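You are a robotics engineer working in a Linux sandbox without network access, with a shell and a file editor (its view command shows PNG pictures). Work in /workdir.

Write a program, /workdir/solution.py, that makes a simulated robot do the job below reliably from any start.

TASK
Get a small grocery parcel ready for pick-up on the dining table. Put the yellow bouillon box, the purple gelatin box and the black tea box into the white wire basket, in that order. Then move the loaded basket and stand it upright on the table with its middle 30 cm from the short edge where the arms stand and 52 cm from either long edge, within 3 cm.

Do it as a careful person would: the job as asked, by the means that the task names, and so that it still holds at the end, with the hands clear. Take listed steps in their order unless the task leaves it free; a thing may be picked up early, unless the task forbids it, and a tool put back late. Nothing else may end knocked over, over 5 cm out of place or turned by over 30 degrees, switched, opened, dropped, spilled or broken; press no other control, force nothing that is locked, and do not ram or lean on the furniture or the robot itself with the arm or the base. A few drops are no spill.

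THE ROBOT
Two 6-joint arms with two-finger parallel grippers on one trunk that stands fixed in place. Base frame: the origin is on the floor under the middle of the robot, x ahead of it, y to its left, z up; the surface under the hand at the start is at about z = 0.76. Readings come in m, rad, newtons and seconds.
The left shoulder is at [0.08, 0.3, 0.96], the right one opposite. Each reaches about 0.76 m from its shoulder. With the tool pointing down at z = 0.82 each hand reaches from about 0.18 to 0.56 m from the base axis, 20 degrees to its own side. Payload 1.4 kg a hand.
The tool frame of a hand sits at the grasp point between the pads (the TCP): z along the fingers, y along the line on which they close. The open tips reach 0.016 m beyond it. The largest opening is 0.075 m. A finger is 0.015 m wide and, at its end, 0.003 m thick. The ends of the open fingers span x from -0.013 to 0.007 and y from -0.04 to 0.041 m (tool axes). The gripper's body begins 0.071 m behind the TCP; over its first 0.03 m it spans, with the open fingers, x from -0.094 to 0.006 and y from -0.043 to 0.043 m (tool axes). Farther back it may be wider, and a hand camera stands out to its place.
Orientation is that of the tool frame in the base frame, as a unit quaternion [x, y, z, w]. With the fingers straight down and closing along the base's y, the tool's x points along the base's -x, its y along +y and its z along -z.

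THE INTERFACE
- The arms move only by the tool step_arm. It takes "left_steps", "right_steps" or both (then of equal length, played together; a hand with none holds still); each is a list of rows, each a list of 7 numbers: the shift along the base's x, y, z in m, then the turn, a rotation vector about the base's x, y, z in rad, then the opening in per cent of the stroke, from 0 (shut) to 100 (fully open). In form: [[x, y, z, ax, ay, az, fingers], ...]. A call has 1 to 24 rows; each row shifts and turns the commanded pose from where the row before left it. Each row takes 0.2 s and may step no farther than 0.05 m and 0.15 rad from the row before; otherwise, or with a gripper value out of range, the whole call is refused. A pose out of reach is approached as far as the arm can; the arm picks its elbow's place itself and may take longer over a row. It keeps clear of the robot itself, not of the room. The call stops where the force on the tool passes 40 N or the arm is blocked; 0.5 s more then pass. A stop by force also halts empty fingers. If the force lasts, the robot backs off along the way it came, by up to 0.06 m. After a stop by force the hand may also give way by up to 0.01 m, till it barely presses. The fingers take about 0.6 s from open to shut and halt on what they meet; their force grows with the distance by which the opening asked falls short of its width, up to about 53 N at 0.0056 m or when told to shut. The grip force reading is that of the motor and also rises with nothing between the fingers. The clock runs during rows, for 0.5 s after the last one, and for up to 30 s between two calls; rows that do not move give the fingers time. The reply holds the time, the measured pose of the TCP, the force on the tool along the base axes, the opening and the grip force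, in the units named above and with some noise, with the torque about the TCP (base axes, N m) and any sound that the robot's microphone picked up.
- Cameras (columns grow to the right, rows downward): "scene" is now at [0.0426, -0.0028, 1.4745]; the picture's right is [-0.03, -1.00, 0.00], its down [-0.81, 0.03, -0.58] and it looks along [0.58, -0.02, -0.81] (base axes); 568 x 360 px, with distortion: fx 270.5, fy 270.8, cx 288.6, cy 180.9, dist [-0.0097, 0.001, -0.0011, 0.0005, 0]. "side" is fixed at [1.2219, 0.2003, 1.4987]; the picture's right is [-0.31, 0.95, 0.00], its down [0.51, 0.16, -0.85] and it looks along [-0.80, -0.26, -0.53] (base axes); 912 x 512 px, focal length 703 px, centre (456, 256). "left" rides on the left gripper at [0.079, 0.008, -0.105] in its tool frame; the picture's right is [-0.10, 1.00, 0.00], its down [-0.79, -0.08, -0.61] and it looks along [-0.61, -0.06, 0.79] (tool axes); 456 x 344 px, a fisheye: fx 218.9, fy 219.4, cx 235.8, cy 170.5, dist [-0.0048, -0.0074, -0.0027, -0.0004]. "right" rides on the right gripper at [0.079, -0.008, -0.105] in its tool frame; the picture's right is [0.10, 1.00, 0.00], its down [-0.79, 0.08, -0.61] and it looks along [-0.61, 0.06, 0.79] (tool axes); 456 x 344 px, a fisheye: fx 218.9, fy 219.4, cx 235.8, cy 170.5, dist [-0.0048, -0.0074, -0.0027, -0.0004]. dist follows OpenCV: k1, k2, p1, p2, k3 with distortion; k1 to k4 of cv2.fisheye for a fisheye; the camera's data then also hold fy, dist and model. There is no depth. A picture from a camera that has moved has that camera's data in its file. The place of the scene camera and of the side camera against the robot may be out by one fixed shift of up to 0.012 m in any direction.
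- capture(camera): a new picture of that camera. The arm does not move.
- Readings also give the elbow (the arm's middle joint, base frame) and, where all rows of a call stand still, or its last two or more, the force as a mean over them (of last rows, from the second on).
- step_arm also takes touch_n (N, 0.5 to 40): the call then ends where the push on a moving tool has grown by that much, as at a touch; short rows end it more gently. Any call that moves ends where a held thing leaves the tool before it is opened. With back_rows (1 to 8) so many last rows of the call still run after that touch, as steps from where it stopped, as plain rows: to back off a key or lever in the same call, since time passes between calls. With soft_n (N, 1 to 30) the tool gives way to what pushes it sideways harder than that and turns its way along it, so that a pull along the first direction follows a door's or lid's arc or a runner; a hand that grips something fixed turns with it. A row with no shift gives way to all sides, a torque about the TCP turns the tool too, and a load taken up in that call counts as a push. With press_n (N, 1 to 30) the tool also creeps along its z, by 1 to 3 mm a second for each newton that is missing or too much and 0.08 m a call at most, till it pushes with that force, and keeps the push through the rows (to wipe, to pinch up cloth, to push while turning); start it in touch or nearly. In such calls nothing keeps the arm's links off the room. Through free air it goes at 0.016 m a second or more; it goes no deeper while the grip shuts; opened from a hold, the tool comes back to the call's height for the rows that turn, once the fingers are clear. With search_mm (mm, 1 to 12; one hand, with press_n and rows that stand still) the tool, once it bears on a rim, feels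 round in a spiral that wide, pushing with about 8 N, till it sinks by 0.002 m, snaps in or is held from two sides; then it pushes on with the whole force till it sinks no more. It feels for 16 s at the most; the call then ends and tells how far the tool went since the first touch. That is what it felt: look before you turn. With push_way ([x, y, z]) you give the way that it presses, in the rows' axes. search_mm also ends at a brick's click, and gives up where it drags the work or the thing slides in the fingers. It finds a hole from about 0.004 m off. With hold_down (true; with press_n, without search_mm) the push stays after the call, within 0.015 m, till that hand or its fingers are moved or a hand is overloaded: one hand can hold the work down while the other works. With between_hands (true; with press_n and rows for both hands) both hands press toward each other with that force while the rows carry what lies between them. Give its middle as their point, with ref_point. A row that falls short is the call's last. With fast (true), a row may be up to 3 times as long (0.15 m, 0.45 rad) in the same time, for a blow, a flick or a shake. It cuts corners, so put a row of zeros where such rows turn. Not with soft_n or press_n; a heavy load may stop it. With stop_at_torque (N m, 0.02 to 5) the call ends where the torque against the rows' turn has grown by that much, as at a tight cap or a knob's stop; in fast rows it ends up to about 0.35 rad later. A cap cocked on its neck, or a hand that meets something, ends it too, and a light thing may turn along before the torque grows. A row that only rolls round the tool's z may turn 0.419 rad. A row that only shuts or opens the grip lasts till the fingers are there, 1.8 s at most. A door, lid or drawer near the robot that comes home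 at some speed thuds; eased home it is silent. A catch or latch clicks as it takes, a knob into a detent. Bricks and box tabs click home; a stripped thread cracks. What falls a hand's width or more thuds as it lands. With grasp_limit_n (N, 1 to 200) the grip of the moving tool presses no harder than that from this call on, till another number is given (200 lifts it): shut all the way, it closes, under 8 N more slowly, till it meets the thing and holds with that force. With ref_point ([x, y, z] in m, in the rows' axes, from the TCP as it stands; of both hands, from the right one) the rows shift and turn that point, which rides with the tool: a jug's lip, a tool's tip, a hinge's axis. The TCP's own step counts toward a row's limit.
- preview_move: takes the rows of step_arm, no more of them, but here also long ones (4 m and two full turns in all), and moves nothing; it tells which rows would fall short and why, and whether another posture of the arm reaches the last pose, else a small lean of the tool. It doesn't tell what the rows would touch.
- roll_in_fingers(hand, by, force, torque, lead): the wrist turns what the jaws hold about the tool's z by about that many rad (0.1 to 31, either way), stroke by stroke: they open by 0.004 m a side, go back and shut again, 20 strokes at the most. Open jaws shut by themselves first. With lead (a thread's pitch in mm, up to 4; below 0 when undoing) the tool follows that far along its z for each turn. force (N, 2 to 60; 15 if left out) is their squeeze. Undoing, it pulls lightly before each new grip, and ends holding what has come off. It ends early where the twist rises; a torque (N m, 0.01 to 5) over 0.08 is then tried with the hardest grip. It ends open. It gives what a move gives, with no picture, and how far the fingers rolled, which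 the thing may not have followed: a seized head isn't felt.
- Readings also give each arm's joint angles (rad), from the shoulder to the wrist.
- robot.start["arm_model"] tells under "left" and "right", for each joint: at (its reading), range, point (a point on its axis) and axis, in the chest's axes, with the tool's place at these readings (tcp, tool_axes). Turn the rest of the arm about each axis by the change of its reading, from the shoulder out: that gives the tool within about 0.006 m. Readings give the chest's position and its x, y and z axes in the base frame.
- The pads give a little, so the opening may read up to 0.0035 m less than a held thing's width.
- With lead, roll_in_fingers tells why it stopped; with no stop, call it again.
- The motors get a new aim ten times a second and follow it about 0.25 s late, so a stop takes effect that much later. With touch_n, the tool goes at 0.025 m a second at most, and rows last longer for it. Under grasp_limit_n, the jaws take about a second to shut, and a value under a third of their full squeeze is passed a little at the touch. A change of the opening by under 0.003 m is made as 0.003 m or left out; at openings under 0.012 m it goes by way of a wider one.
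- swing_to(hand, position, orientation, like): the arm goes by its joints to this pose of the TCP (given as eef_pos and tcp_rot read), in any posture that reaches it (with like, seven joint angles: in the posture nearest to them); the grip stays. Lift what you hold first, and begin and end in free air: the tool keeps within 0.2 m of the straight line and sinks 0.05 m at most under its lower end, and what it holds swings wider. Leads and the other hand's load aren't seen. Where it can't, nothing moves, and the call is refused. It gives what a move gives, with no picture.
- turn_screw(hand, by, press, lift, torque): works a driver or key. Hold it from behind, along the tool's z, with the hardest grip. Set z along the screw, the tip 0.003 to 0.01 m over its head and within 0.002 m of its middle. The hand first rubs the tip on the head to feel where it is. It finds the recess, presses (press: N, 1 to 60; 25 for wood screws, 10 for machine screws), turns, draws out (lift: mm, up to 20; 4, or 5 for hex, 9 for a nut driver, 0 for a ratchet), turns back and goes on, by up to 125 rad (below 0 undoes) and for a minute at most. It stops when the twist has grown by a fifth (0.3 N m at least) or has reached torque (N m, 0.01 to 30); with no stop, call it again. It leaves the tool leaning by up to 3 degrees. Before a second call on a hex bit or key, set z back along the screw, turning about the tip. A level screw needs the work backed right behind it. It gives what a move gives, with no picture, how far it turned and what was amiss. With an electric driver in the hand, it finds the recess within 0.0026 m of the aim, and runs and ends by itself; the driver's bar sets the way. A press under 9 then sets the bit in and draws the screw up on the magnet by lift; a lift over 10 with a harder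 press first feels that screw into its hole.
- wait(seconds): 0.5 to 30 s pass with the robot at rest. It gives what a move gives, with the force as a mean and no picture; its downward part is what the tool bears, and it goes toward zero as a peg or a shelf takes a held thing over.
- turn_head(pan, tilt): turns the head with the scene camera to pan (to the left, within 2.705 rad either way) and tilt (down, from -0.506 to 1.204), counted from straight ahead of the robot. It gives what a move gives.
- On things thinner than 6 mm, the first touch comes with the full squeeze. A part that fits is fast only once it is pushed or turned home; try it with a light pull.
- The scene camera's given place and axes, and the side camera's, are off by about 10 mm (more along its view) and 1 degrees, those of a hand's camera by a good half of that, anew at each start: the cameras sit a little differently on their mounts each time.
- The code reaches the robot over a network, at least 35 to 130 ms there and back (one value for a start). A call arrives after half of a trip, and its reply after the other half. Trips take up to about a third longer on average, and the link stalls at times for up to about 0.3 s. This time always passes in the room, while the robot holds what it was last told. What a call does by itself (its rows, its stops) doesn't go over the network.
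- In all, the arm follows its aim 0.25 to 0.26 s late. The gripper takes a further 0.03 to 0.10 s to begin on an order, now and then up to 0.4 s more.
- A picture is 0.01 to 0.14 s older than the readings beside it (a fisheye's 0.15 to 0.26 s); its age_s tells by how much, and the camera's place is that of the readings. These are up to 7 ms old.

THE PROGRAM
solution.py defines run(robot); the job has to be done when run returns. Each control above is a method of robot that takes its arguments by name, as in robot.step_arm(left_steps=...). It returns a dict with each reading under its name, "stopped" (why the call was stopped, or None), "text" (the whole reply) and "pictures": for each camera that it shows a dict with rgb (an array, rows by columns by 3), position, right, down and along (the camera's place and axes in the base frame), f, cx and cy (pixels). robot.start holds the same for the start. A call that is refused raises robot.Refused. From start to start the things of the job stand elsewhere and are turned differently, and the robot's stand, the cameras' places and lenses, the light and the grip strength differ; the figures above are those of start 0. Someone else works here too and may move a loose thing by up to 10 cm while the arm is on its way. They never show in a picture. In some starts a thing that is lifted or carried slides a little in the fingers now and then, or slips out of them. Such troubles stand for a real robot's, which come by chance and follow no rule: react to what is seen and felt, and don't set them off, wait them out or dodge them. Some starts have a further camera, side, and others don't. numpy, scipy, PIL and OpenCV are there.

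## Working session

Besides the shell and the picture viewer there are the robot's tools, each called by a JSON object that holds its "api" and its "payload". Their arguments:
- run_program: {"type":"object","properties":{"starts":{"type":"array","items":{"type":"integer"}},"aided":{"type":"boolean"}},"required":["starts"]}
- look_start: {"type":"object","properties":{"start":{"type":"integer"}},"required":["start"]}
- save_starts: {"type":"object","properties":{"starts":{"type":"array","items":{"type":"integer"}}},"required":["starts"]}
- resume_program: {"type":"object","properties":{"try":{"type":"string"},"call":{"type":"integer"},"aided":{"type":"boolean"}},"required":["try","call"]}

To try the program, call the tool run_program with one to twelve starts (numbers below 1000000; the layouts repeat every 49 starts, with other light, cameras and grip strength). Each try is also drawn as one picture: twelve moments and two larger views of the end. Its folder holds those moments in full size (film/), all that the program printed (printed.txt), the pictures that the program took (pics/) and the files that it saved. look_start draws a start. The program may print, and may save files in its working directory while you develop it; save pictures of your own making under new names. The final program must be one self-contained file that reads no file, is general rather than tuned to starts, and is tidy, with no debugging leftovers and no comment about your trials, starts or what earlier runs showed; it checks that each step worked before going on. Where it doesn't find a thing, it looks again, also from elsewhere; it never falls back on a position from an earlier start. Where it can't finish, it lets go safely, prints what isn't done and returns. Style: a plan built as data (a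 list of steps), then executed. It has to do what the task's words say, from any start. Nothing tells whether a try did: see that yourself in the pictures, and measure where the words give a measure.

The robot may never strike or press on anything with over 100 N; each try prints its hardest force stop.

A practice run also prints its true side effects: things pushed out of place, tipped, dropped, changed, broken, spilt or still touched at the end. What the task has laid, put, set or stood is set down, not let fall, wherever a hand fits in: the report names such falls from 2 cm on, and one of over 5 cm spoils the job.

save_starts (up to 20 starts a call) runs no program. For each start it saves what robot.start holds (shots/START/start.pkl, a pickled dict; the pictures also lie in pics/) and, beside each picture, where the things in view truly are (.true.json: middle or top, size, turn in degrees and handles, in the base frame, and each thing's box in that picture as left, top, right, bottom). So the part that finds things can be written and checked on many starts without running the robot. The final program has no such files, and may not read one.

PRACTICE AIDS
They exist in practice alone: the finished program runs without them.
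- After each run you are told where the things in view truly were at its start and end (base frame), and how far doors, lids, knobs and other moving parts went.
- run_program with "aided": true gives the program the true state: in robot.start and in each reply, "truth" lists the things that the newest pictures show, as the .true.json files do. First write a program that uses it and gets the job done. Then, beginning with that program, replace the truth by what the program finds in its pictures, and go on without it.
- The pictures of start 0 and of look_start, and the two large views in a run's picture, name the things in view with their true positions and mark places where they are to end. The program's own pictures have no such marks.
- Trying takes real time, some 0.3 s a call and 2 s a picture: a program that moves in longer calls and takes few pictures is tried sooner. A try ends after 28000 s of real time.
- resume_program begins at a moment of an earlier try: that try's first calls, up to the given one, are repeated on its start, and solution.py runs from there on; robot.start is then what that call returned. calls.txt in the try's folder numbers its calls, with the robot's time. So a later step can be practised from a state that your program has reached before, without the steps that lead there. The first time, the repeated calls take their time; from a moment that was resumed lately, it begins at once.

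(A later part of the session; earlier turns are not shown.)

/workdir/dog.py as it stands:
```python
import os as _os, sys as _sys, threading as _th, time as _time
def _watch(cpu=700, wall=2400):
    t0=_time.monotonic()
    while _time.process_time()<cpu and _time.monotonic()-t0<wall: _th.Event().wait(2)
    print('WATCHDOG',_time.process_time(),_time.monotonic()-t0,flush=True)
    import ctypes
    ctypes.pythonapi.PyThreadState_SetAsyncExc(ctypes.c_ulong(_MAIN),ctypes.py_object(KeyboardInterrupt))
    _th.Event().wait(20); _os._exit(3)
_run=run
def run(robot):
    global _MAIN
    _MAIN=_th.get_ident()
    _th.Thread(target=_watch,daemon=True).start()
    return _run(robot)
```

```bash
cd /workdir && wc -l src/*.py spy.py dog.py mock.py && cat src/e_plans.py
```

```text
   181 src/a_geometry.py
   262 src/b_camera.py
   161 src/c_boxes.py
    32 src/c_table.py
   128 src/c_xcal.py
   202 src/d_space.py
   325 src/e_plans.py
   141 src/f_rig.py
   108 src/g_world.py
   422 src/h_job.py
    55 spy.py
    14 dog.py
    47 mock.py
  2078 total
# ---------------------------------------------------------------------------- planning

STANDOFF = 0.045
FINGER_PLAY = 0.0045
DETOUR_COST = 3.5
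HANDY_PLACE = np.array([0.45, 0.0])
FINGERTIP, DRAG_DEPTH = np.array([-0.001, 0.0, 0.014]), 0.015
HANDLE_GAP, HANDLE_STANDOFF, CARRY_HEIGHT = 0.04, 0.045, 0.022
CAMERA_AT, CAMERA_WAY = np.array([0.079, 0.0, -0.105]), np.array([-0.35, 0.0, 0.937])


class Options:
    """Arrays with one row for each option, among them its cost, which are sifted together."""

    def __init__(self, **columns):
        self.__dict__.update(columns)

    def __len__(self):
        return np.size(self.cost)

    def __add__(self, other):
        return Options(**{name: np.concatenate([column, getattr(other, name)]) for name, column in vars(self).items()})

    def __getitem__(self, rows):
        return Options(**{name: column[rows] for name, column in vars(self).items()})

    def costing(self, extra, **columns):
        """The same options with a further cost and further columns."""
        return Options(**{**vars(self), **columns, "cost": self.cost + extra})

    def ranked(self):
        """The feasible options, the cheapest first."""
        return self[np.argsort(self.cost)[:np.isfinite(self.cost).sum()]]

    def sifted(self, extra_cost, enough):
        """Ranked after adding a cost that is slow to reckon, for only as many options as needed."""
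        options, done = self.ranked()[:8000], 0
        while done < len(options) and np.isfinite(options.cost[:done]).sum() < enough:
            options.cost[done:done + 800] += extra_cost(options[done:done + 800])
            done += 800
        return options[:done].ranked()

    def varied(self, keys):
        """Of ranked options, the first for each row of keys."""
        return self[np.sort(np.unique(np.round(keys), axis=0, return_index=True)[1])]

    def drawn(self, count):
        """Random options, the cheap ones more often."""
        chance = np.cumsum(1 / (2 + self.cost - self.cost.min(initial=np.inf)) ** 2)
        return self[np.searchsorted(chance, RNG.random(count) * chance.max(initial=0))]


def barred(condition):
    return np.where(condition, np.inf, 0.0)


def tightness(room):
    """The cost of passing with this much room."""
    return 3 * (np.maximum(ROOMY - room, 0) / (ROOMY - SAFE)) ** 2 + barred(~(room > SAFE))


def reach_cost(arm, tools):
    """The cost of a series of tool poses (first axis): infinite out of reach, high near its limits."""
    joints = arm.joints(tools)
    return sum(np.where(within_limits(joints, margin).all(0), 0.0, penalty)
               for margin, penalty in ((0.04, np.inf), (0.06, 0.5), (0.09, 0.3)))


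def room_cost(space, tools, gap):
    """The cost of how little room the gripper has at a series of tool poses (first axis)."""
    centres, radii = gripper_spheres(gap)
    return tightness((space.distance(place(tools, centres)) - radii).min((0, 2)))


def descent(tools):
    """The straight way down to tool poses."""
    return np.stack([shifted(tools, rise * UP) for rise in (STANDOFF, 0)])


def release_gap(width):
    return np.minimum(width + 0.016, MAX_GAP)


def viewpoints(arm, space, target):
    """Raised postures from which the hand's camera sees a point, the near and well-aimed first."""
    joints = RNG.uniform([-0.9, -0.6, 0.6, 0.0, 0.6, -1.7], [1.3, 1.1, 2.4, 1.45, 2.5, 1.7], (60000, 6))
    tools = arm.tool(joints)
    sight = target - place(tools, CAMERA_AT[None])[:, 0]
    aim = (sight * (tools[:, :3, :3] @ CAMERA_WAY)).sum(1) / norm(sight)
    astray = (tools[:, 0, 3] < 0.25) | (tools[:, 1, 3] * SIDE[arm.hand] < -0.07) | (tools[:, 2, 3] < 0.96)
    options = Options(joints=joints, cost=10 * norm(sight) + 10 * (1 - aim) + barred(astray | (aim < 0.92)))
    return options.sifted(lambda part: barred(~arm.is_raised(part.joints, MAX_GAP) | (
        arm.clearance(space, part.joints, MAX_GAP) < 1.5 * ROOMY)), 1000)


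def holds(size, count, square=False):
    """Ways to hold a resting box from above across its width (y), as tool poses in its frame.

    A thin box may also be approached askew; the closing fingers then turn it square.
    """
    length, width, height = size
    count *= width < MAX_GAP - 2 * FINGER_PLAY
    tilt = np.radians(RNG.uniform(-30, 64, count))
    along = RNG.uniform(-1, 0.6, count) * max(length / 2 - 0.02, 0)
    depth = np.minimum(RNG.uniform(0.01, 0.024, count), height - 0.016 - SAFE - 0.002)
    play = RNG.uniform(0.016, 0.03, count)
    askew = RNG.uniform(-1, 1, (count, 3)) * np.radians([24, 0, 35]) * (RNG.random((count, 3)) < 0.4)
    askew *= width < 0.04 and not square
    at = flat_pose(0, 0, np.pi * RNG.integers(0, 2, count), 0) @ flat_pose(along, 0, 0, height / 2 - depth)
    down = tool_pose((0, 0, 0), 0.0, tilt)
    cost = (along / 0.025) ** 2 + 80 * (0.024 - depth) + 0.5 * tilt ** 2 + 4 * norm(askew) + 40 * (0.03 - play)
    return Options(hold=at @ down, approach=at @ pose(turn=askew) @ down, width=np.full(count, width), cost=cost,
                   gap=np.minimum(width + play + 0.05 * norm(askew), MAX_GAP))


def picks(arm, space, box, options):
    """Those of the holds that the arm can take on a box, or each on a box of its own."""
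    pick = box.pose @ options.approach
    options = options.costing(reach_cost(arm, descent(pick)), pick=pick).ranked()
    centres, radii = gripper_spheres(options.gap)
    play = (Block(np.eye(4), box.size).distance(place(options.approach, centres)) - radii).min(-1)
    return options.costing(room_cost(space, descent(options.pick), options.gap) + barred(play < FINGER_PLAY)).ranked()


def puts(arm, space, options, spots, count=30000):
    """Pairs of one of the holds and one of the spots at which the arm can set the box down."""
    options, spots = (each.drawn(count if len(options) and len(spots) else 0) for each in (options, spots))
    put = spots.pose @ options.hold
    options = options.costing(spots.cost + reach_cost(arm, descent(put)), spot=spots.pose, put=put).ranked()
    return options.costing(room_cost(space, options.put[None], release_gap(options.width))).ranked()


def basket_spots(space, size, also=np.zeros((0, 4, 4))):
    """Where a box can stand in the basket."""
    x, y, yaw = RNG.uniform([-0.06, -0.14, -np.pi], [0.06, 0.14, np.pi], (15000, 3)).T
    spots = np.vstack([space.basket @ flat_pose(x, y, yaw, BASKET_FLOOR + size[2] / 2), also])
    footprint = Block(spots, size).footprint()
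    room = np.minimum(-beyond_wall(space.basket, footprint), space.beside(footprint)).min(-1)
    return Options(pose=spots, cost=tightness(room - 0.002)).ranked()


def elbow_room(space, block):
    """How far boxes that stand on the table are from its edges and from the other things."""
    footprint = block.footprint()
    room = np.minimum(beyond_wall(space.basket, footprint), space.beside(footprint))
    return np.minimum(room, space.on_table(footprint)).min(-1)


def table_spots(space, size):
    """Where a box can stand on the table."""
    x, y, yaw = RNG.uniform([0.25, -0.55, -np.pi], [0.7, 0.55, np.pi], (8000, 3)).T
    spots = flat_pose(x, y, yaw, TABLE_Z + size[2] / 2)
    return Options(pose=spots, cost=tightness(elbow_room(space, Block(spots, size)) / 2)).ranked()


def ways_in(arms, space, box, detour_cost):
    """Varied ways to set a box into the basket: from where it stands, or after a detour for a new hold."""
    spots, ways = basket_spots(space, box.size), []
    for number, arm in enumerate(arms):
        anywhere = holds(box.size, 3000, square=True)
        for detour, options in enumerate([picks(arm, space, box, holds(box.size, 8000)),
                                          anywhere.costing(detour_cost, pick=anywhere.hold)]):
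            found = puts(arm, space, options, spots)
            ways.append(found.costing(0, arm=np.full(len(found), number), detour=np.full(len(found), bool(detour))))
    ways = sum(ways[1:], ways[0]).ranked()
    heading = np.arctan2(ways.put[:, 0, 1], ways.put[:, 1, 1])
    return ways.varied(np.c_[ways.spot[:, :2, 3] / 0.02, heading / 0.5, ways.detour])[:450]


def crowding(earlier, earlier_size, later, later_size):
    """For each pair of ways in, the cost of how near the later box and its gripper come to the earlier box."""
    centres, radii = gripper_spheres(release_gap(later.width))
    points = np.concatenate([place(later.put, centres), Block(later.spot, later_size).footprint()], 1)
    radii = np.r_[radii, np.zeros(points.shape[1] - len(radii))]
    rows = [(Block(spot, earlier_size).distance(points) - radii).min(-1) for spot in earlier.spot]
    return np.minimum(tightness(np.reshape(rows, (len(earlier), len(later))) - 0.002), 30)


def leaving_room(ways, sizes):
    """The first box's ways in, ranked by what the up to two later boxes will cost after them as well."""
    later = [(options, size) for options, size in zip(ways[1:], sizes[1:]) if len(options)]
    costs = [options.cost + crowding(ways[0], sizes[0], options, size) for options, size in later]
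    if len(later) == 2:
        between = crowding(*later[0], *later[1])
        costs = [np.reshape([first + (between + second).min(1) for first, second in zip(*costs)], costs[0].shape)]
    return ways[0].costing(costs[0].min(1) if costs else 0).ranked()


def detours(arms, space, box, wanted):
    """Ways to stand a box on the table such that one of the wanted holds can be taken on it there."""
    stages, ways = table_spots(space, box.size), []
    if len(stages):
        stages, wanted = stages.drawn(12000), wanted.drawn(12000)
        wanted = wanted.costing(stages.cost - wanted.cost.min(), pose=stages.pose)
        stages = [picks(arm, space, Block(each.pose, box.size), each)
                  for number, arm in enumerate(arms) for each in [wanted[wanted.arm == number]]]
        stages = sum(stages[1:], stages[0])
    for number, arm in enumerate(arms):
        found = puts(arm, space, picks(arm, space, box, holds(box.size, 8000)), stages)
        ways.append(found.costing(0, arm=np.full(len(found), number), detour=np.full(len(found), True)))
    return sum(ways[1:], ways[0]).ranked()


def plan_transfers(arms, space, boxes, detour_cost):
    """Ranked picks and puts that take the first of the boxes into the basket, or a step nearer to it."""
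    ways = [ways_in(arms, space.plus(*(other for other in boxes if other is not box)), box,
                    detour_cost if box is boxes[0] else DETOUR_COST) for box in boxes]
    ways = leaving_room(ways, [box.size for box in boxes])
    direct = ways[~ways.detour]
    if len(ways) and ways.detour[0]:
        return detours(arms, space.plus(*boxes[1:]), boxes[0], ways[ways.detour][:10])[:5] + direct
    return direct


def new_puts(arm, space, load, wanted):
    """Ways to set down a held box as near as may be to a wanted spot: in the basket, or failing that on the table."""
    spots = basket_spots(space, load.size, scattered(wanted, [0.008, 0.008, 0, 0, 0, 0.08], 1000))
    spots = spots + table_spots(space, load.size).costing(30)
    turn = np.abs(wrap(yaw_of(spots.pose) - yaw_of(wanted)))
    spots = spots.costing(60 * norm((spots.pose - wanted)[:, :2, 3]) + 2 * np.minimum(turn, 1))
    lean = np.linspace(-0.25, 0.25, 11)
    options = Options(hold=pose(turn=lean[:, None] * [0, 1, 0]) @ inv(load.pose), cost=12 * np.abs(lean),
                      width=np.full(len(lean), load.size[1]))
    return (puts(arm, space, options, spots.ranked()[:400], 4000) + puts(arm, space, options, spots)).ranked()


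def awkwardness(arm, space, box):
    """How far boxes on the table are from lying where the arm can easily take them."""
    out = box.middle[..., :2] - ARM_BASE[arm.hand][:2]
    in_line = np.abs((out * box.pose[..., :2, 0]).sum(-1)) / norm(out)
    beyond = norm(out) - 0.44 - 0.24 * in_line ** 2
    return np.maximum(beyond, 0.2 * beyond) + np.maximum(0.06 - elbow_room(space, box), 0)


def drags(arm, space, box, count=20000):
    """Ways to draw a box along the table with the shut fingertips on its top, so that it is easier to take."""
    out = box.middle - ARM_BASE[arm.hand]
    bearing = np.arctan2(out[1], out[0])
    course, length, heading, tilt, roll = RNG.uniform([-1.4, 0.03, -0.5, 0, -1.7], [1.4, 0.15, 0.5, 1.15, 1.7], (count, 5)).T
    way = -flat_pose(0, 0, bearing + course)[:, :3, 0]
    tippy = (np.abs(way @ box.pose[:3, :3]) * 0.8 * box.size[2] > box.size).any(1)
    tool = tool_pose(box.middle + box.size[2] / 2 * UP - 0.003 * way, bearing + heading, tilt, roll) @ pose(-FINGERTIP)
    travel = np.linspace(0, 1, 4)[:, None, None] * length[:, None] * way
    touching = np.array([shifted(tool, step) for step in travel])
    tools = np.concatenate([descent(tool)[:1], touching, descent(touching[-1])[:1]])
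    options = Options(tools=tools.swapaxes(0, 1), travel=travel.swapaxes(0, 1),
                      cost=barred(tippy) + reach_cost(arm, np.concatenate([tools, shifted(touching, -DRAG_DEPTH * UP)]))
                      + 0.5 * course ** 2 + 0.3 * roll ** 2).ranked()

    def cost(part):
        boxes = shifted(np.broadcast_to(box.pose, part.travel.shape[:2] + (4, 4)), part.travel)
        after = Block(boxes[:, -1], box.size)
        gain = awkwardness(arm, space, box) - awkwardness(arm, space, after)
        rubs = elbow_room(space, Block(boxes, box.size)).min(1) < min(elbow_room(space, box) - 0.001, ROOMY)
        centres, radii = gripper_spheres(0.0)
        room = box.distance(place(part.tools[:, 1], centres)) - radii
        fouls = room[:, centres[:, 2] < 0.01].min(-1) < 0.002
        return (room_cost(space, part.tools.swapaxes(0, 1), 0.0) + tightness(elbow_room(space, after)) - 60 * gain
                + barred(rubs | fouls | (gain < 0.01)))

    return options.sifted(cost, 400)


def handle_holds(end, count):
    """Ways to pinch the handle at one end (1 or -1), as tool poses in the basket's frame."""
    along, lean, tilt = RNG.uniform([-0.03, 0.45, -1.25], [0.03, 0.95, 1.25], (count, 3)).T
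    at = pose(np.stack([along, np.full(count, end * HANDLE_OUT), np.full(count, HANDLE_Z)], -1),
              -end * lean[:, None] * [1, 0, 0])
    hold = at @ tool_pose((0, 0, 0), np.pi * RNG.integers(0, 2, count), tilt) @ pose((0, 0, 0.004))
    return Options(hold=hold, cost=(along / 0.012) ** 2 + 8 * (lean - np.pi / 4) ** 2 + 0.3 * tilt ** 2)


def basket_path(start, end, count):
    """The basket's poses on a level, straight way at carrying height."""
    return shifted(between(start, end, count), CARRY_HEIGHT * UP)


def hindrance(baskets, box):
    """How much a basket at these poses hinders: by standing far from the arms or in the way to a box."""
    base = min(ARM_BASE.values(), key=lambda base: norm(box.middle - base))
    way = box.middle + np.linspace(-0.25, 0.06, 8)[:, None] * (box.middle - base) / norm(box.middle - base)
    return (norm(baskets[..., :2, 3] - HANDY_PLACE) + 0.1 * np.abs(wrap(yaw_of(baskets), np.pi))
            + 3 * np.maximum(0.11 - beyond_wall(baskets, way).min(-1), 0))


def handier_places(space, box):
    """Places where the basket would hinder clearly less, away from the pick-up place."""
    x, y, turn = RNG.uniform([0.4, -0.3, -0.3], [0.62, 0.3, 0.3], (1500, 3)).T
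    baskets = flat_pose(x, y, yaw_of(space.basket) + turn)
    gain = hindrance(space.basket, box) - hindrance(baskets, box)
    at_goal = norm((baskets - space.table)[:, :2, 3]) < 0.08
    return Options(pose=baskets, cost=-40 * gain + barred((gain < 0.07) | at_goal)).ranked()


def pick_up_places(space):
    """The basket at the pick-up place, turned as little as may be, or failing that part of the way there."""
    share, turn = lattice([1, 0.6, 0.3], np.radians(np.arange(-60, 61, 15))).T
    middle = space.basket[:2, 3] + share[:, None] * (space.table - space.basket)[:2, 3]
    return Options(pose=flat_pose(*middle.T, yaw_of(space.basket) + turn), cost=np.abs(turn) + 40 * (1 - share)).ranked()


def plan_carry(arms, space, targets):
    """The cheapest of the targets that both hands can carry the basket to, with their holds; or None."""
    back, plans = pose((0, 0, -HANDLE_STANDOFF)), []
    for i in range(len(targets)):
        target, grips = targets.pose[i], {}
        baskets = np.array([space.basket, *basket_path(space.basket, target, 5), target])
        room = space.without_basket().beside(place(baskets, WIRE_POINTS)).min(-1)
        if room.min() < min(room[0] - 0.002, 2 * SAFE) or space.on_table(place(target, WIRE_POINTS)).min() < SAFE:
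            continue
        for arm in arms:
            options = handle_holds(SIDE[arm.hand] * np.sign(space.basket[1, 1]), 1500)
            tools = baskets[:, None] @ options.hold
            tools = np.concatenate([tools[:1] @ back, tools, tools[-1:] @ back])
            options = options.costing(reach_cost(arm, tools), tools=tools.swapaxes(0, 1)).sifted(
                lambda part: room_cost(space.without_basket(), part.tools.swapaxes(0, 1), HANDLE_GAP)
                + room_cost(space, part.tools[None, :, 0], HANDLE_GAP), 1)
            if len(options):
                grips[arm.hand] = options[0]
        if len(grips) == len(arms):
            plans.append((targets.cost[i] + sum(grip.cost for grip in grips.values()), target, grips))
        if len(plans) == 4:
            break
    return min(plans, key=lambda plan: plan[0])[1:] if plans else None
```

```bash
cd /workdir && cat src/h_job.py
```

```text
# ---------------------------------------------------------------------------- the job

BOX_GRIP, HANDLE_GRIP = 16, 30
RAISED_Z, TOUCH_DOWN = 0.965, 0.008
# Points on the table at which to look for what has not been found.
LOOKOUTS = lattice([0.45, 0.65], [0.0, -0.3, 0.3], [TABLE_Z])


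def nearer_hand(point):
    return min(SIDE, key=lambda hand: norm(point - ARM_BASE[hand]))


@dataclass
class Load:
    """A box in a hand (tool frame), the error of its pose as the hand's camera makes it out, and its ways."""
    hand: str
    name: str
    box: Box
    bias: np.ndarray
    origin: np.ndarray
    spot: np.ndarray
    tries: int = 0


class Job:
    """The actions that the plan's steps name. Each returns True once it has seen that its goal holds."""

    def __init__(self, robot):
        self.rig = Rig(robot)
        self.world = World(self.rig)
        self.arms = list(self.rig.arms.values())
        self.views, self.detours, self.shifts, self.load = [], [], 0, None

    # Getting about

    def route(self, hand, joints, space, load):
        rig = self.rig
        if not within_limits(joints, 0.01):
            raise Trouble(f"a pose is out of the {hand} arm's reach")
        gap = rig.opening[hand] if load is None else rig.gap(hand)
        for _ in range(3):
            route = rig.arms[hand].route(space, rig.aim[hand], joints, gap, load)
            if route is not None:
                return route
        raise Trouble(f"there is no free way for the {hand} arm")

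    def go(self, hand, joints):
        self.rig.travel(hand, self.route(hand, joints, self.world.space(), None))

    def approach(self, hand, tool, all_is_well, load=None):
        """Take a hand to a true pose, checking shortly before it and there; False if a check fails."""
        arm = self.rig.arms[hand]
        route = self.route(hand, arm.joints(tool), self.world.space(), load)
        way = np.vstack([np.linspace(start, end, 20) for start, end in zip([self.rig.aim[hand], *route], route)])
        far = np.flatnonzero(norm(arm.tool(way)[:, :3, 3] - tool[:3, 3]) > 0.11)
        if len(far):
            leg = far[-1] // 20
            self.rig.travel(hand, [*route[:leg], way[far[-1]]])
            route = route[leg:]
            if not all_is_well(False):
                return False
        self.rig.travel(hand, route, 0.02)
        self.rig.trim([hand])
        return all_is_well(True)

    def park(self, hands=SIDE):
        for hand in hands:
            if norm(self.rig.aim[hand] - PARKED) > 0.01:
                self.go(hand, PARKED)
            if hand in self.rig.halted:
                self.rig.regain_command(hand)
                self.rig.travel(hand, [PARKED])

    def look_at(self, point):
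        """Look at a point with the nearer hand's camera, from above everything on the table."""
        hand = nearer_hand(point)
        self.park(set(SIDE) - {hand})
        options = viewpoints(self.rig.arms[hand], self.world.space(), point)
        if not len(options):
            raise Trouble("a place cannot be looked at from close by")
        self.go(hand, options.costing(0.7 * norm(options.joints - HOME_JOINTS) + RNG.random(len(options))).ranked().joints[0])
        return self.world.look(hand)

    # Learning the scene

    def clear_view(self):
        rig = self.rig
        rig.glide({hand: shifted(rig.tool(hand), max(RAISED_Z - rig.tool(hand)[2, 3], 0) * UP) for hand in SIDE}, 0.03)
        for hand in SIDE:
            rig.travel(hand, [PARKED], 0.04)
        return max(map(rig.miss, SIDE)) < 0.03

    def find_basket(self):
        rig = self.rig
        if rig.calibration.relocate(rig.picture("scene")):
            return True
        rig.calibration.move_basket(flat_pose(*HANDY_PLACE, 0), 0.2, 1.0)
        return any(rig.calibration.relocate(self.look_at(point)[0]) for point in LOOKOUTS)

    def calibrate(self, hand):
        """Look at the basket from postures that differ widely; it must not have moved meanwhile."""
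        rig, calibration = self.rig, self.rig.calibration
        self.park()
        self.world.look("scene")
        before, views, seen = calibration.snapshot(), [], 0
        joints = viewpoints(rig.arms[hand], self.world.space(), self.world.basket[:3, 3] + 0.08 * UP).joints
        tools = rig.arms[hand].tool(joints)
        joints, chosen = joints[(tools[:, 2, 3] > 1.0) & (np.abs(tools[:, 1, 3]) < 0.45)], [PARKED]
        for _ in range(7):
            chosen.append(joints[norm(joints[:, None] - np.array(chosen)).min(1).argmax()])
        for _ in chosen[1:]:
            rig.travel(hand, [chosen.pop(1 + norm(chosen[1:] - rig.aim[hand]).argmin())], 0.04)
            views.append(rig.picture(hand))
            seen += calibration.track(views[-1])
        rig.travel(hand, [PARKED], 0.04)
        if seen < 4 or not calibration.track(rig.picture("scene")):
            calibration.restore(before)
            raise Trouble("the basket was not seen in the same place throughout")
        calibration.learn_fingers(views)
        self.views += views
        return True

    def find_table(self):
        for view in self.views:
            view.pose = self.rig.calibration.camera(view)
        table = find_table([self.world.look("scene")[0], *self.views], self.world.basket)
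        if table is None:
            self.views += [self.look_at(point)[0] for point in LOOKOUTS[1:3]]
            return False
        self.world.table = table
        return True

    def locate(self, name):
        """See a box from close by where it is believed to be, or else search for it and see it there."""
        world, lookouts = self.world, list(LOOKOUTS)
        for _ in range(len(LOOKOUTS) + 5):
            if name not in world.boxes and not lookouts:
                break
            view = self.look_at(world.boxes[name].middle if name in world.boxes else lookouts.pop(0))[0]
            if world.confirm(view, name):
                return
            world.forget(name)
            world.search(view, name)
        raise Trouble(f"the {name} is nowhere to be seen")

    def survey(self):
        """With the arms out of the way, bring the places of the basket and the boxes up to date."""
        world = self.world
        self.park()
        view, basket_seen = world.look("scene")
        if not basket_seen and not self.look_at(world.basket[:3, 3] + 0.08 * UP)[1]:
            raise Trouble("the basket is not to be seen")
        seen = {name for name in CARTONS if world.confirm(view, name)}
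        for name in CARTONS:
            if name not in seen:
                world.search(view, name)
                self.locate(name)

    # Packing

    def pack(self, name):
        """Do the most useful thing toward having a box in the basket."""
        world = self.world
        if self.load:
            return self.set_down(self.new_way())
        self.survey()
        if name in world.packed:
            return True
        self.locate(name)
        waiting = [name, *(other for other in world.loose if other != name)]
        box = world.boxes[name]
        ways = plan_transfers(self.arms, world.space(*waiting), [world.boxes[each] for each in waiting],
                              DETOUR_COST + 5 * self.detours.count(name))
        if not len(ways) or ways.cost[0] > 4 + 2 * len(waiting) + 3 * self.shifts:
            space = world.space(*world.packed)
            carry = plan_carry(self.arms, space, handier_places(space, box))
            if carry:
                self.shifts += 1
                return self.carry(*carry)
        if len(ways):
            self.detours += [name] * int(ways.detour[0])
            return self.transfer(name, ways[0])
        options = [drags(arm, world.space(name), box) for arm in self.arms]
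        number = np.argmin([each.cost.min(initial=np.inf) for each in options])
        if not len(options[number]):
            raise Trouble("it can be neither taken nor drawn nearer")
        return self.drag(self.arms[number].hand, name, options[number][0])

    def reach_for(self, hand, name, tool):
        """Bring a hand to a pose planned over a box. The box's small shift and turn since then."""
        world = self.world
        box, basket = world.boxes[name], world.basket

        def unmoved(there):
            view = world.look("scene")[0]
            seen = world.confirm(world.look(hand)[0], name, CLOSELY) or not there and world.confirm(view, name)
            return seen and box.offset(world.boxes[name].pose) < 0.015 and stride(basket, world.basket) < 0.012

        self.park(set(SIDE) - {hand})
        if not self.approach(hand, tool, unmoved):
            raise Trouble("things are not seen where they were")
        return world.boxes[name].pose @ inv(box.pose)

    def transfer(self, name, way):
        """Pick a box up and set it down at its spot."""
        rig, world, hand = self.rig, self.world, self.arms[way.arm].hand
        spot = inv(world.basket) @ way.spot
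        rig.fingers([hand], way.gap)
        pick = self.reach_for(hand, name, shifted(way.pick, STANDOFF * UP)) @ way.pick
        rig.glide({hand: shifted(pick, STANDOFF * UP)})
        rig.trim([hand])
        rig.glide({hand: pick})
        rig.trim([hand])
        if rig.miss(hand) > 0.007:
            raise Trouble("the fingers did not get down beside it")
        rig.fingers([hand], 0.0, grasp_limit_n=BOX_GRIP)
        if abs(rig.gap(hand) - way.width) > 0.006:
            raise Trouble("the fingers did not close on it")
        box = world.boxes[name]
        self.load = Load(hand, name, replace(box, pose=inv(way.hold)), np.eye(4), box.pose, spot)
        world.forget(name)
        world.handled.add(name)
        self.load.bias = way.hold @ self.seen_in_hand()
        rig.glide({hand: shifted(pick, STANDOFF * UP)})
        return self.sits_still() and self.set_down(way)

    def seen_in_hand(self):
        """The held box's pose in the tool's frame, as the hand's camera shows it or else as it was."""
        load, tool = self.load, self.rig.tool(self.load.hand)
        view = self.world.look(load.hand)[0]
        found = self.world.sight(view, load.name, replace(load.box, pose=tool @ load.box.pose), IN_HAND)
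        return load.box.pose if found is None else inv(tool) @ found @ inv(load.bias)

    def sits_still(self):
        """Whether the held box is still where it was in the fingers."""
        load = self.load
        if not self.holds_box():
            raise Trouble("it has slipped out of the fingers")
        found = self.seen_in_hand()
        slid = load.box.offset(found) > 0.008
        if slid:
            load.box = replace(load.box, pose=found)
        return not slid

    def holds_box(self):
        return self.load is not None and self.rig.gap(self.load.hand) > self.load.box.size[1] - 0.008

    def new_way(self):
        """A way to set the held box down near its spot or, when that keeps failing, where it came from."""
        load = self.load
        load.tries += 1
        wanted = self.world.basket @ load.spot if load.tries < 6 else load.origin
        ways = new_puts(self.rig.arms[load.hand], self.world.space(), load.box, wanted)
        if not len(ways):
            raise Trouble("there is no place to set it down")
        return ways[0]

    def set_down(self, way):
        """Set the held box down, unless it slides or the basket moves on the way."""
        rig, world, load = self.rig, self.world, self.load
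        basket, hand = world.basket, load.hand

        def as_planned(_):
            world.look("scene")
            return self.sits_still() and stride(basket, world.basket) < 0.007

        if not self.approach(hand, shifted(way.put, STANDOFF * UP), as_planned, load.box):
            return False
        rig.glide({hand: shifted(way.put, TOUCH_DOWN * UP)})
        rig.lower([hand], 0.05)
        rig.fingers([hand], release_gap(way.width))
        self.load = None
        world.rest(load.name, load.box.stance, way.spot)
        rig.glide({hand: shifted(way.put, STANDOFF * UP)})
        world.confirm(world.look(hand)[0], load.name, CLOSELY)
        return False

    def drag(self, hand, name, way):
        """Draw a box along the table, pressing lightly on its top."""
        rig, world = self.rig, self.world
        rig.fingers([hand], 0.0, grasp_limit_n=BOX_GRIP)
        above, touch, *_, end, clear = self.reach_for(hand, name, way.tools[0]) @ way.tools
        rig.glide({hand: shifted(touch, 0.002 * UP)})
        rig.trim([hand])
        onward = (end - touch)[:3, 3] / stride(touch, end)
        rig.glide({hand: shifted(touch, DRAG_DEPTH * (0.8 * onward - UP))}, 0.005)
        rig.glide({hand: shifted(end, DRAG_DEPTH * (0.8 * onward - UP))}, 0.005)
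        box = world.boxes[name]
        world.note(name, replace(box, pose=shifted(box.pose, way.travel[-1])))
        rig.glide({hand: clear})
        rig.fingers([hand], MAX_GAP / 2)

    # Moving the basket

    def deliver(self):
        world = self.world
        if not all(self.pack(name) for name in CARTONS if name not in world.packed):
            return False
        self.survey()
        if world.loose:
            return False
        if norm((world.basket - world.table)[:2, 3]) < 0.014:
            return True
        space = world.space(*world.packed)
        carry = plan_carry(self.arms, space, pick_up_places(space))
        if not carry:
            raise Trouble("its handles are out of reach")
        return self.carry(*carry)

    def carry(self, target, grips):
        """Carry the basket by both handles, low over the table, and stand it down."""
        rig, world = self.rig, self.world
        start, back = world.basket, pose((0, 0, -HANDLE_STANDOFF))

        def holding(basket):
            return {hand: basket @ grips[hand].hold for hand in SIDE}

        def unmoved(_):
            seen = [world.look(camera)[1] for camera in ("scene", hand)]
            return any(seen) and stride(start, world.basket) < 0.012

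        self.park()
        rig.fingers(SIDE, HANDLE_GAP)
        for hand, tool in holding(start).items():
            if not self.approach(hand, tool @ back, unmoved):
                raise Trouble("the basket is not seen where it was")
        start = world.basket
        rig.glide({hand: tool @ back for hand, tool in holding(start).items()})
        rig.glide(holding(start))
        rig.trim(SIDE)
        rig.fingers(SIDE, 0.0, grasp_limit_n=HANDLE_GRIP)
        if not all(0.003 < rig.gap(hand) < 0.016 for hand in SIDE):
            raise Trouble("the fingers did not close on the handles")
        path = basket_path(start, target, int(stride(start, target) / 0.01) + 2)
        rig.glide(holding(path[0]), 0.005)
        rig.trim(SIDE, 0.004)
        rig.trace(holding(path))
        rig.trim(SIDE, 0.004)
        rig.glide(holding(shifted(target, TOUCH_DOWN / 2 * UP)), 0.004)
        rig.lower(SIDE, 0.05)
        rig.fingers(SIDE, HANDLE_GAP)
        rig.calibration.move_basket(target, 0.008, 0.02)
        rig.glide({hand: tool @ back for hand, tool in holding(target).items()})
        world.look("scene")

    # Ending

    def withdraw(self):
        self.park()
        return max(map(self.rig.miss, SIDE)) < 0.03

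    def let_go(self):
        """Stand down what the hands still hold, open them and draw them back from it."""
        rig, load, self.load = self.rig, self.load, None
        if load:
            self.world.rest(load.name, load.box.stance, rig.tool(load.hand) @ load.box.pose)
        shut = [hand for hand in SIDE if rig.opening[hand] == 0]
        holding = [hand for hand in shut if rig.gap(hand) > 0.003]
        if holding:
            with contextlib.suppress(Trouble):
                rig.lower(holding, 0.3)
        for hand in shut:
            rig.fingers([hand], max(release_gap(rig.gap(hand)), HANDLE_GAP))
        for hand in shut:
            rig.glide({hand: rig.tool(hand) @ pose((0, 0, -0.035))})
        return True

    def recover(self):
        """After a trouble, let go of all but a box that is still well held, and see where the basket is."""
        with contextlib.suppress(Trouble):
            if not self.holds_box():
                self.let_go()
        self.world.look("scene")


@dataclass
class Step:
    """A goal, and the action of the job that is repeated until the goal is seen to hold."""
    goal: str
    action: Callable
    arguments: tuple = ()
    attempts: int = 3


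HANDS_CLEAR = Step("the hands clear", Job.withdraw)
PLAN = [
    Step("the arms out of the way", Job.clear_view),
    Step("the basket found", Job.find_basket),
    *(Step(f"the {hand} arm calibrated", Job.calibrate, (hand,)) for hand in SIDE),
    Step("the table's edges found", Job.find_table),
    *(Step(f"the {name} in the basket", Job.pack, (name,), 20) for name in CARTONS),
    Step("the loaded basket at the pick-up place", Job.deliver, (), 10),
    HANDS_CLEAR,
]
GIVING_UP = [Step("nothing held", Job.let_go), HANDS_CLEAR]


def perform(job, step):
    """Work at a step until its goal holds; False if the attempts run out first."""
    for _ in range(step.attempts):
        try:
            if step.action(job, *step.arguments):
                return True
        except (Trouble, job.rig.robot.Refused) as trouble:
            print(f"{step.goal}: {trouble}")
            job.recover()
    return False


def run(robot):
    job, steps = Job(robot), list(PLAN)
    try:
        while steps and perform(job, steps[0]):
            steps.pop(0)
    finally:
        if steps:
            for step in GIVING_UP:
                perform(job, step)
            print("Not done:", "; ".join(step.goal for step in steps[:-1] or steps))
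    if not steps:
        print("Done: the three boxes are in the basket, and it stands at the pick-up place.")
```

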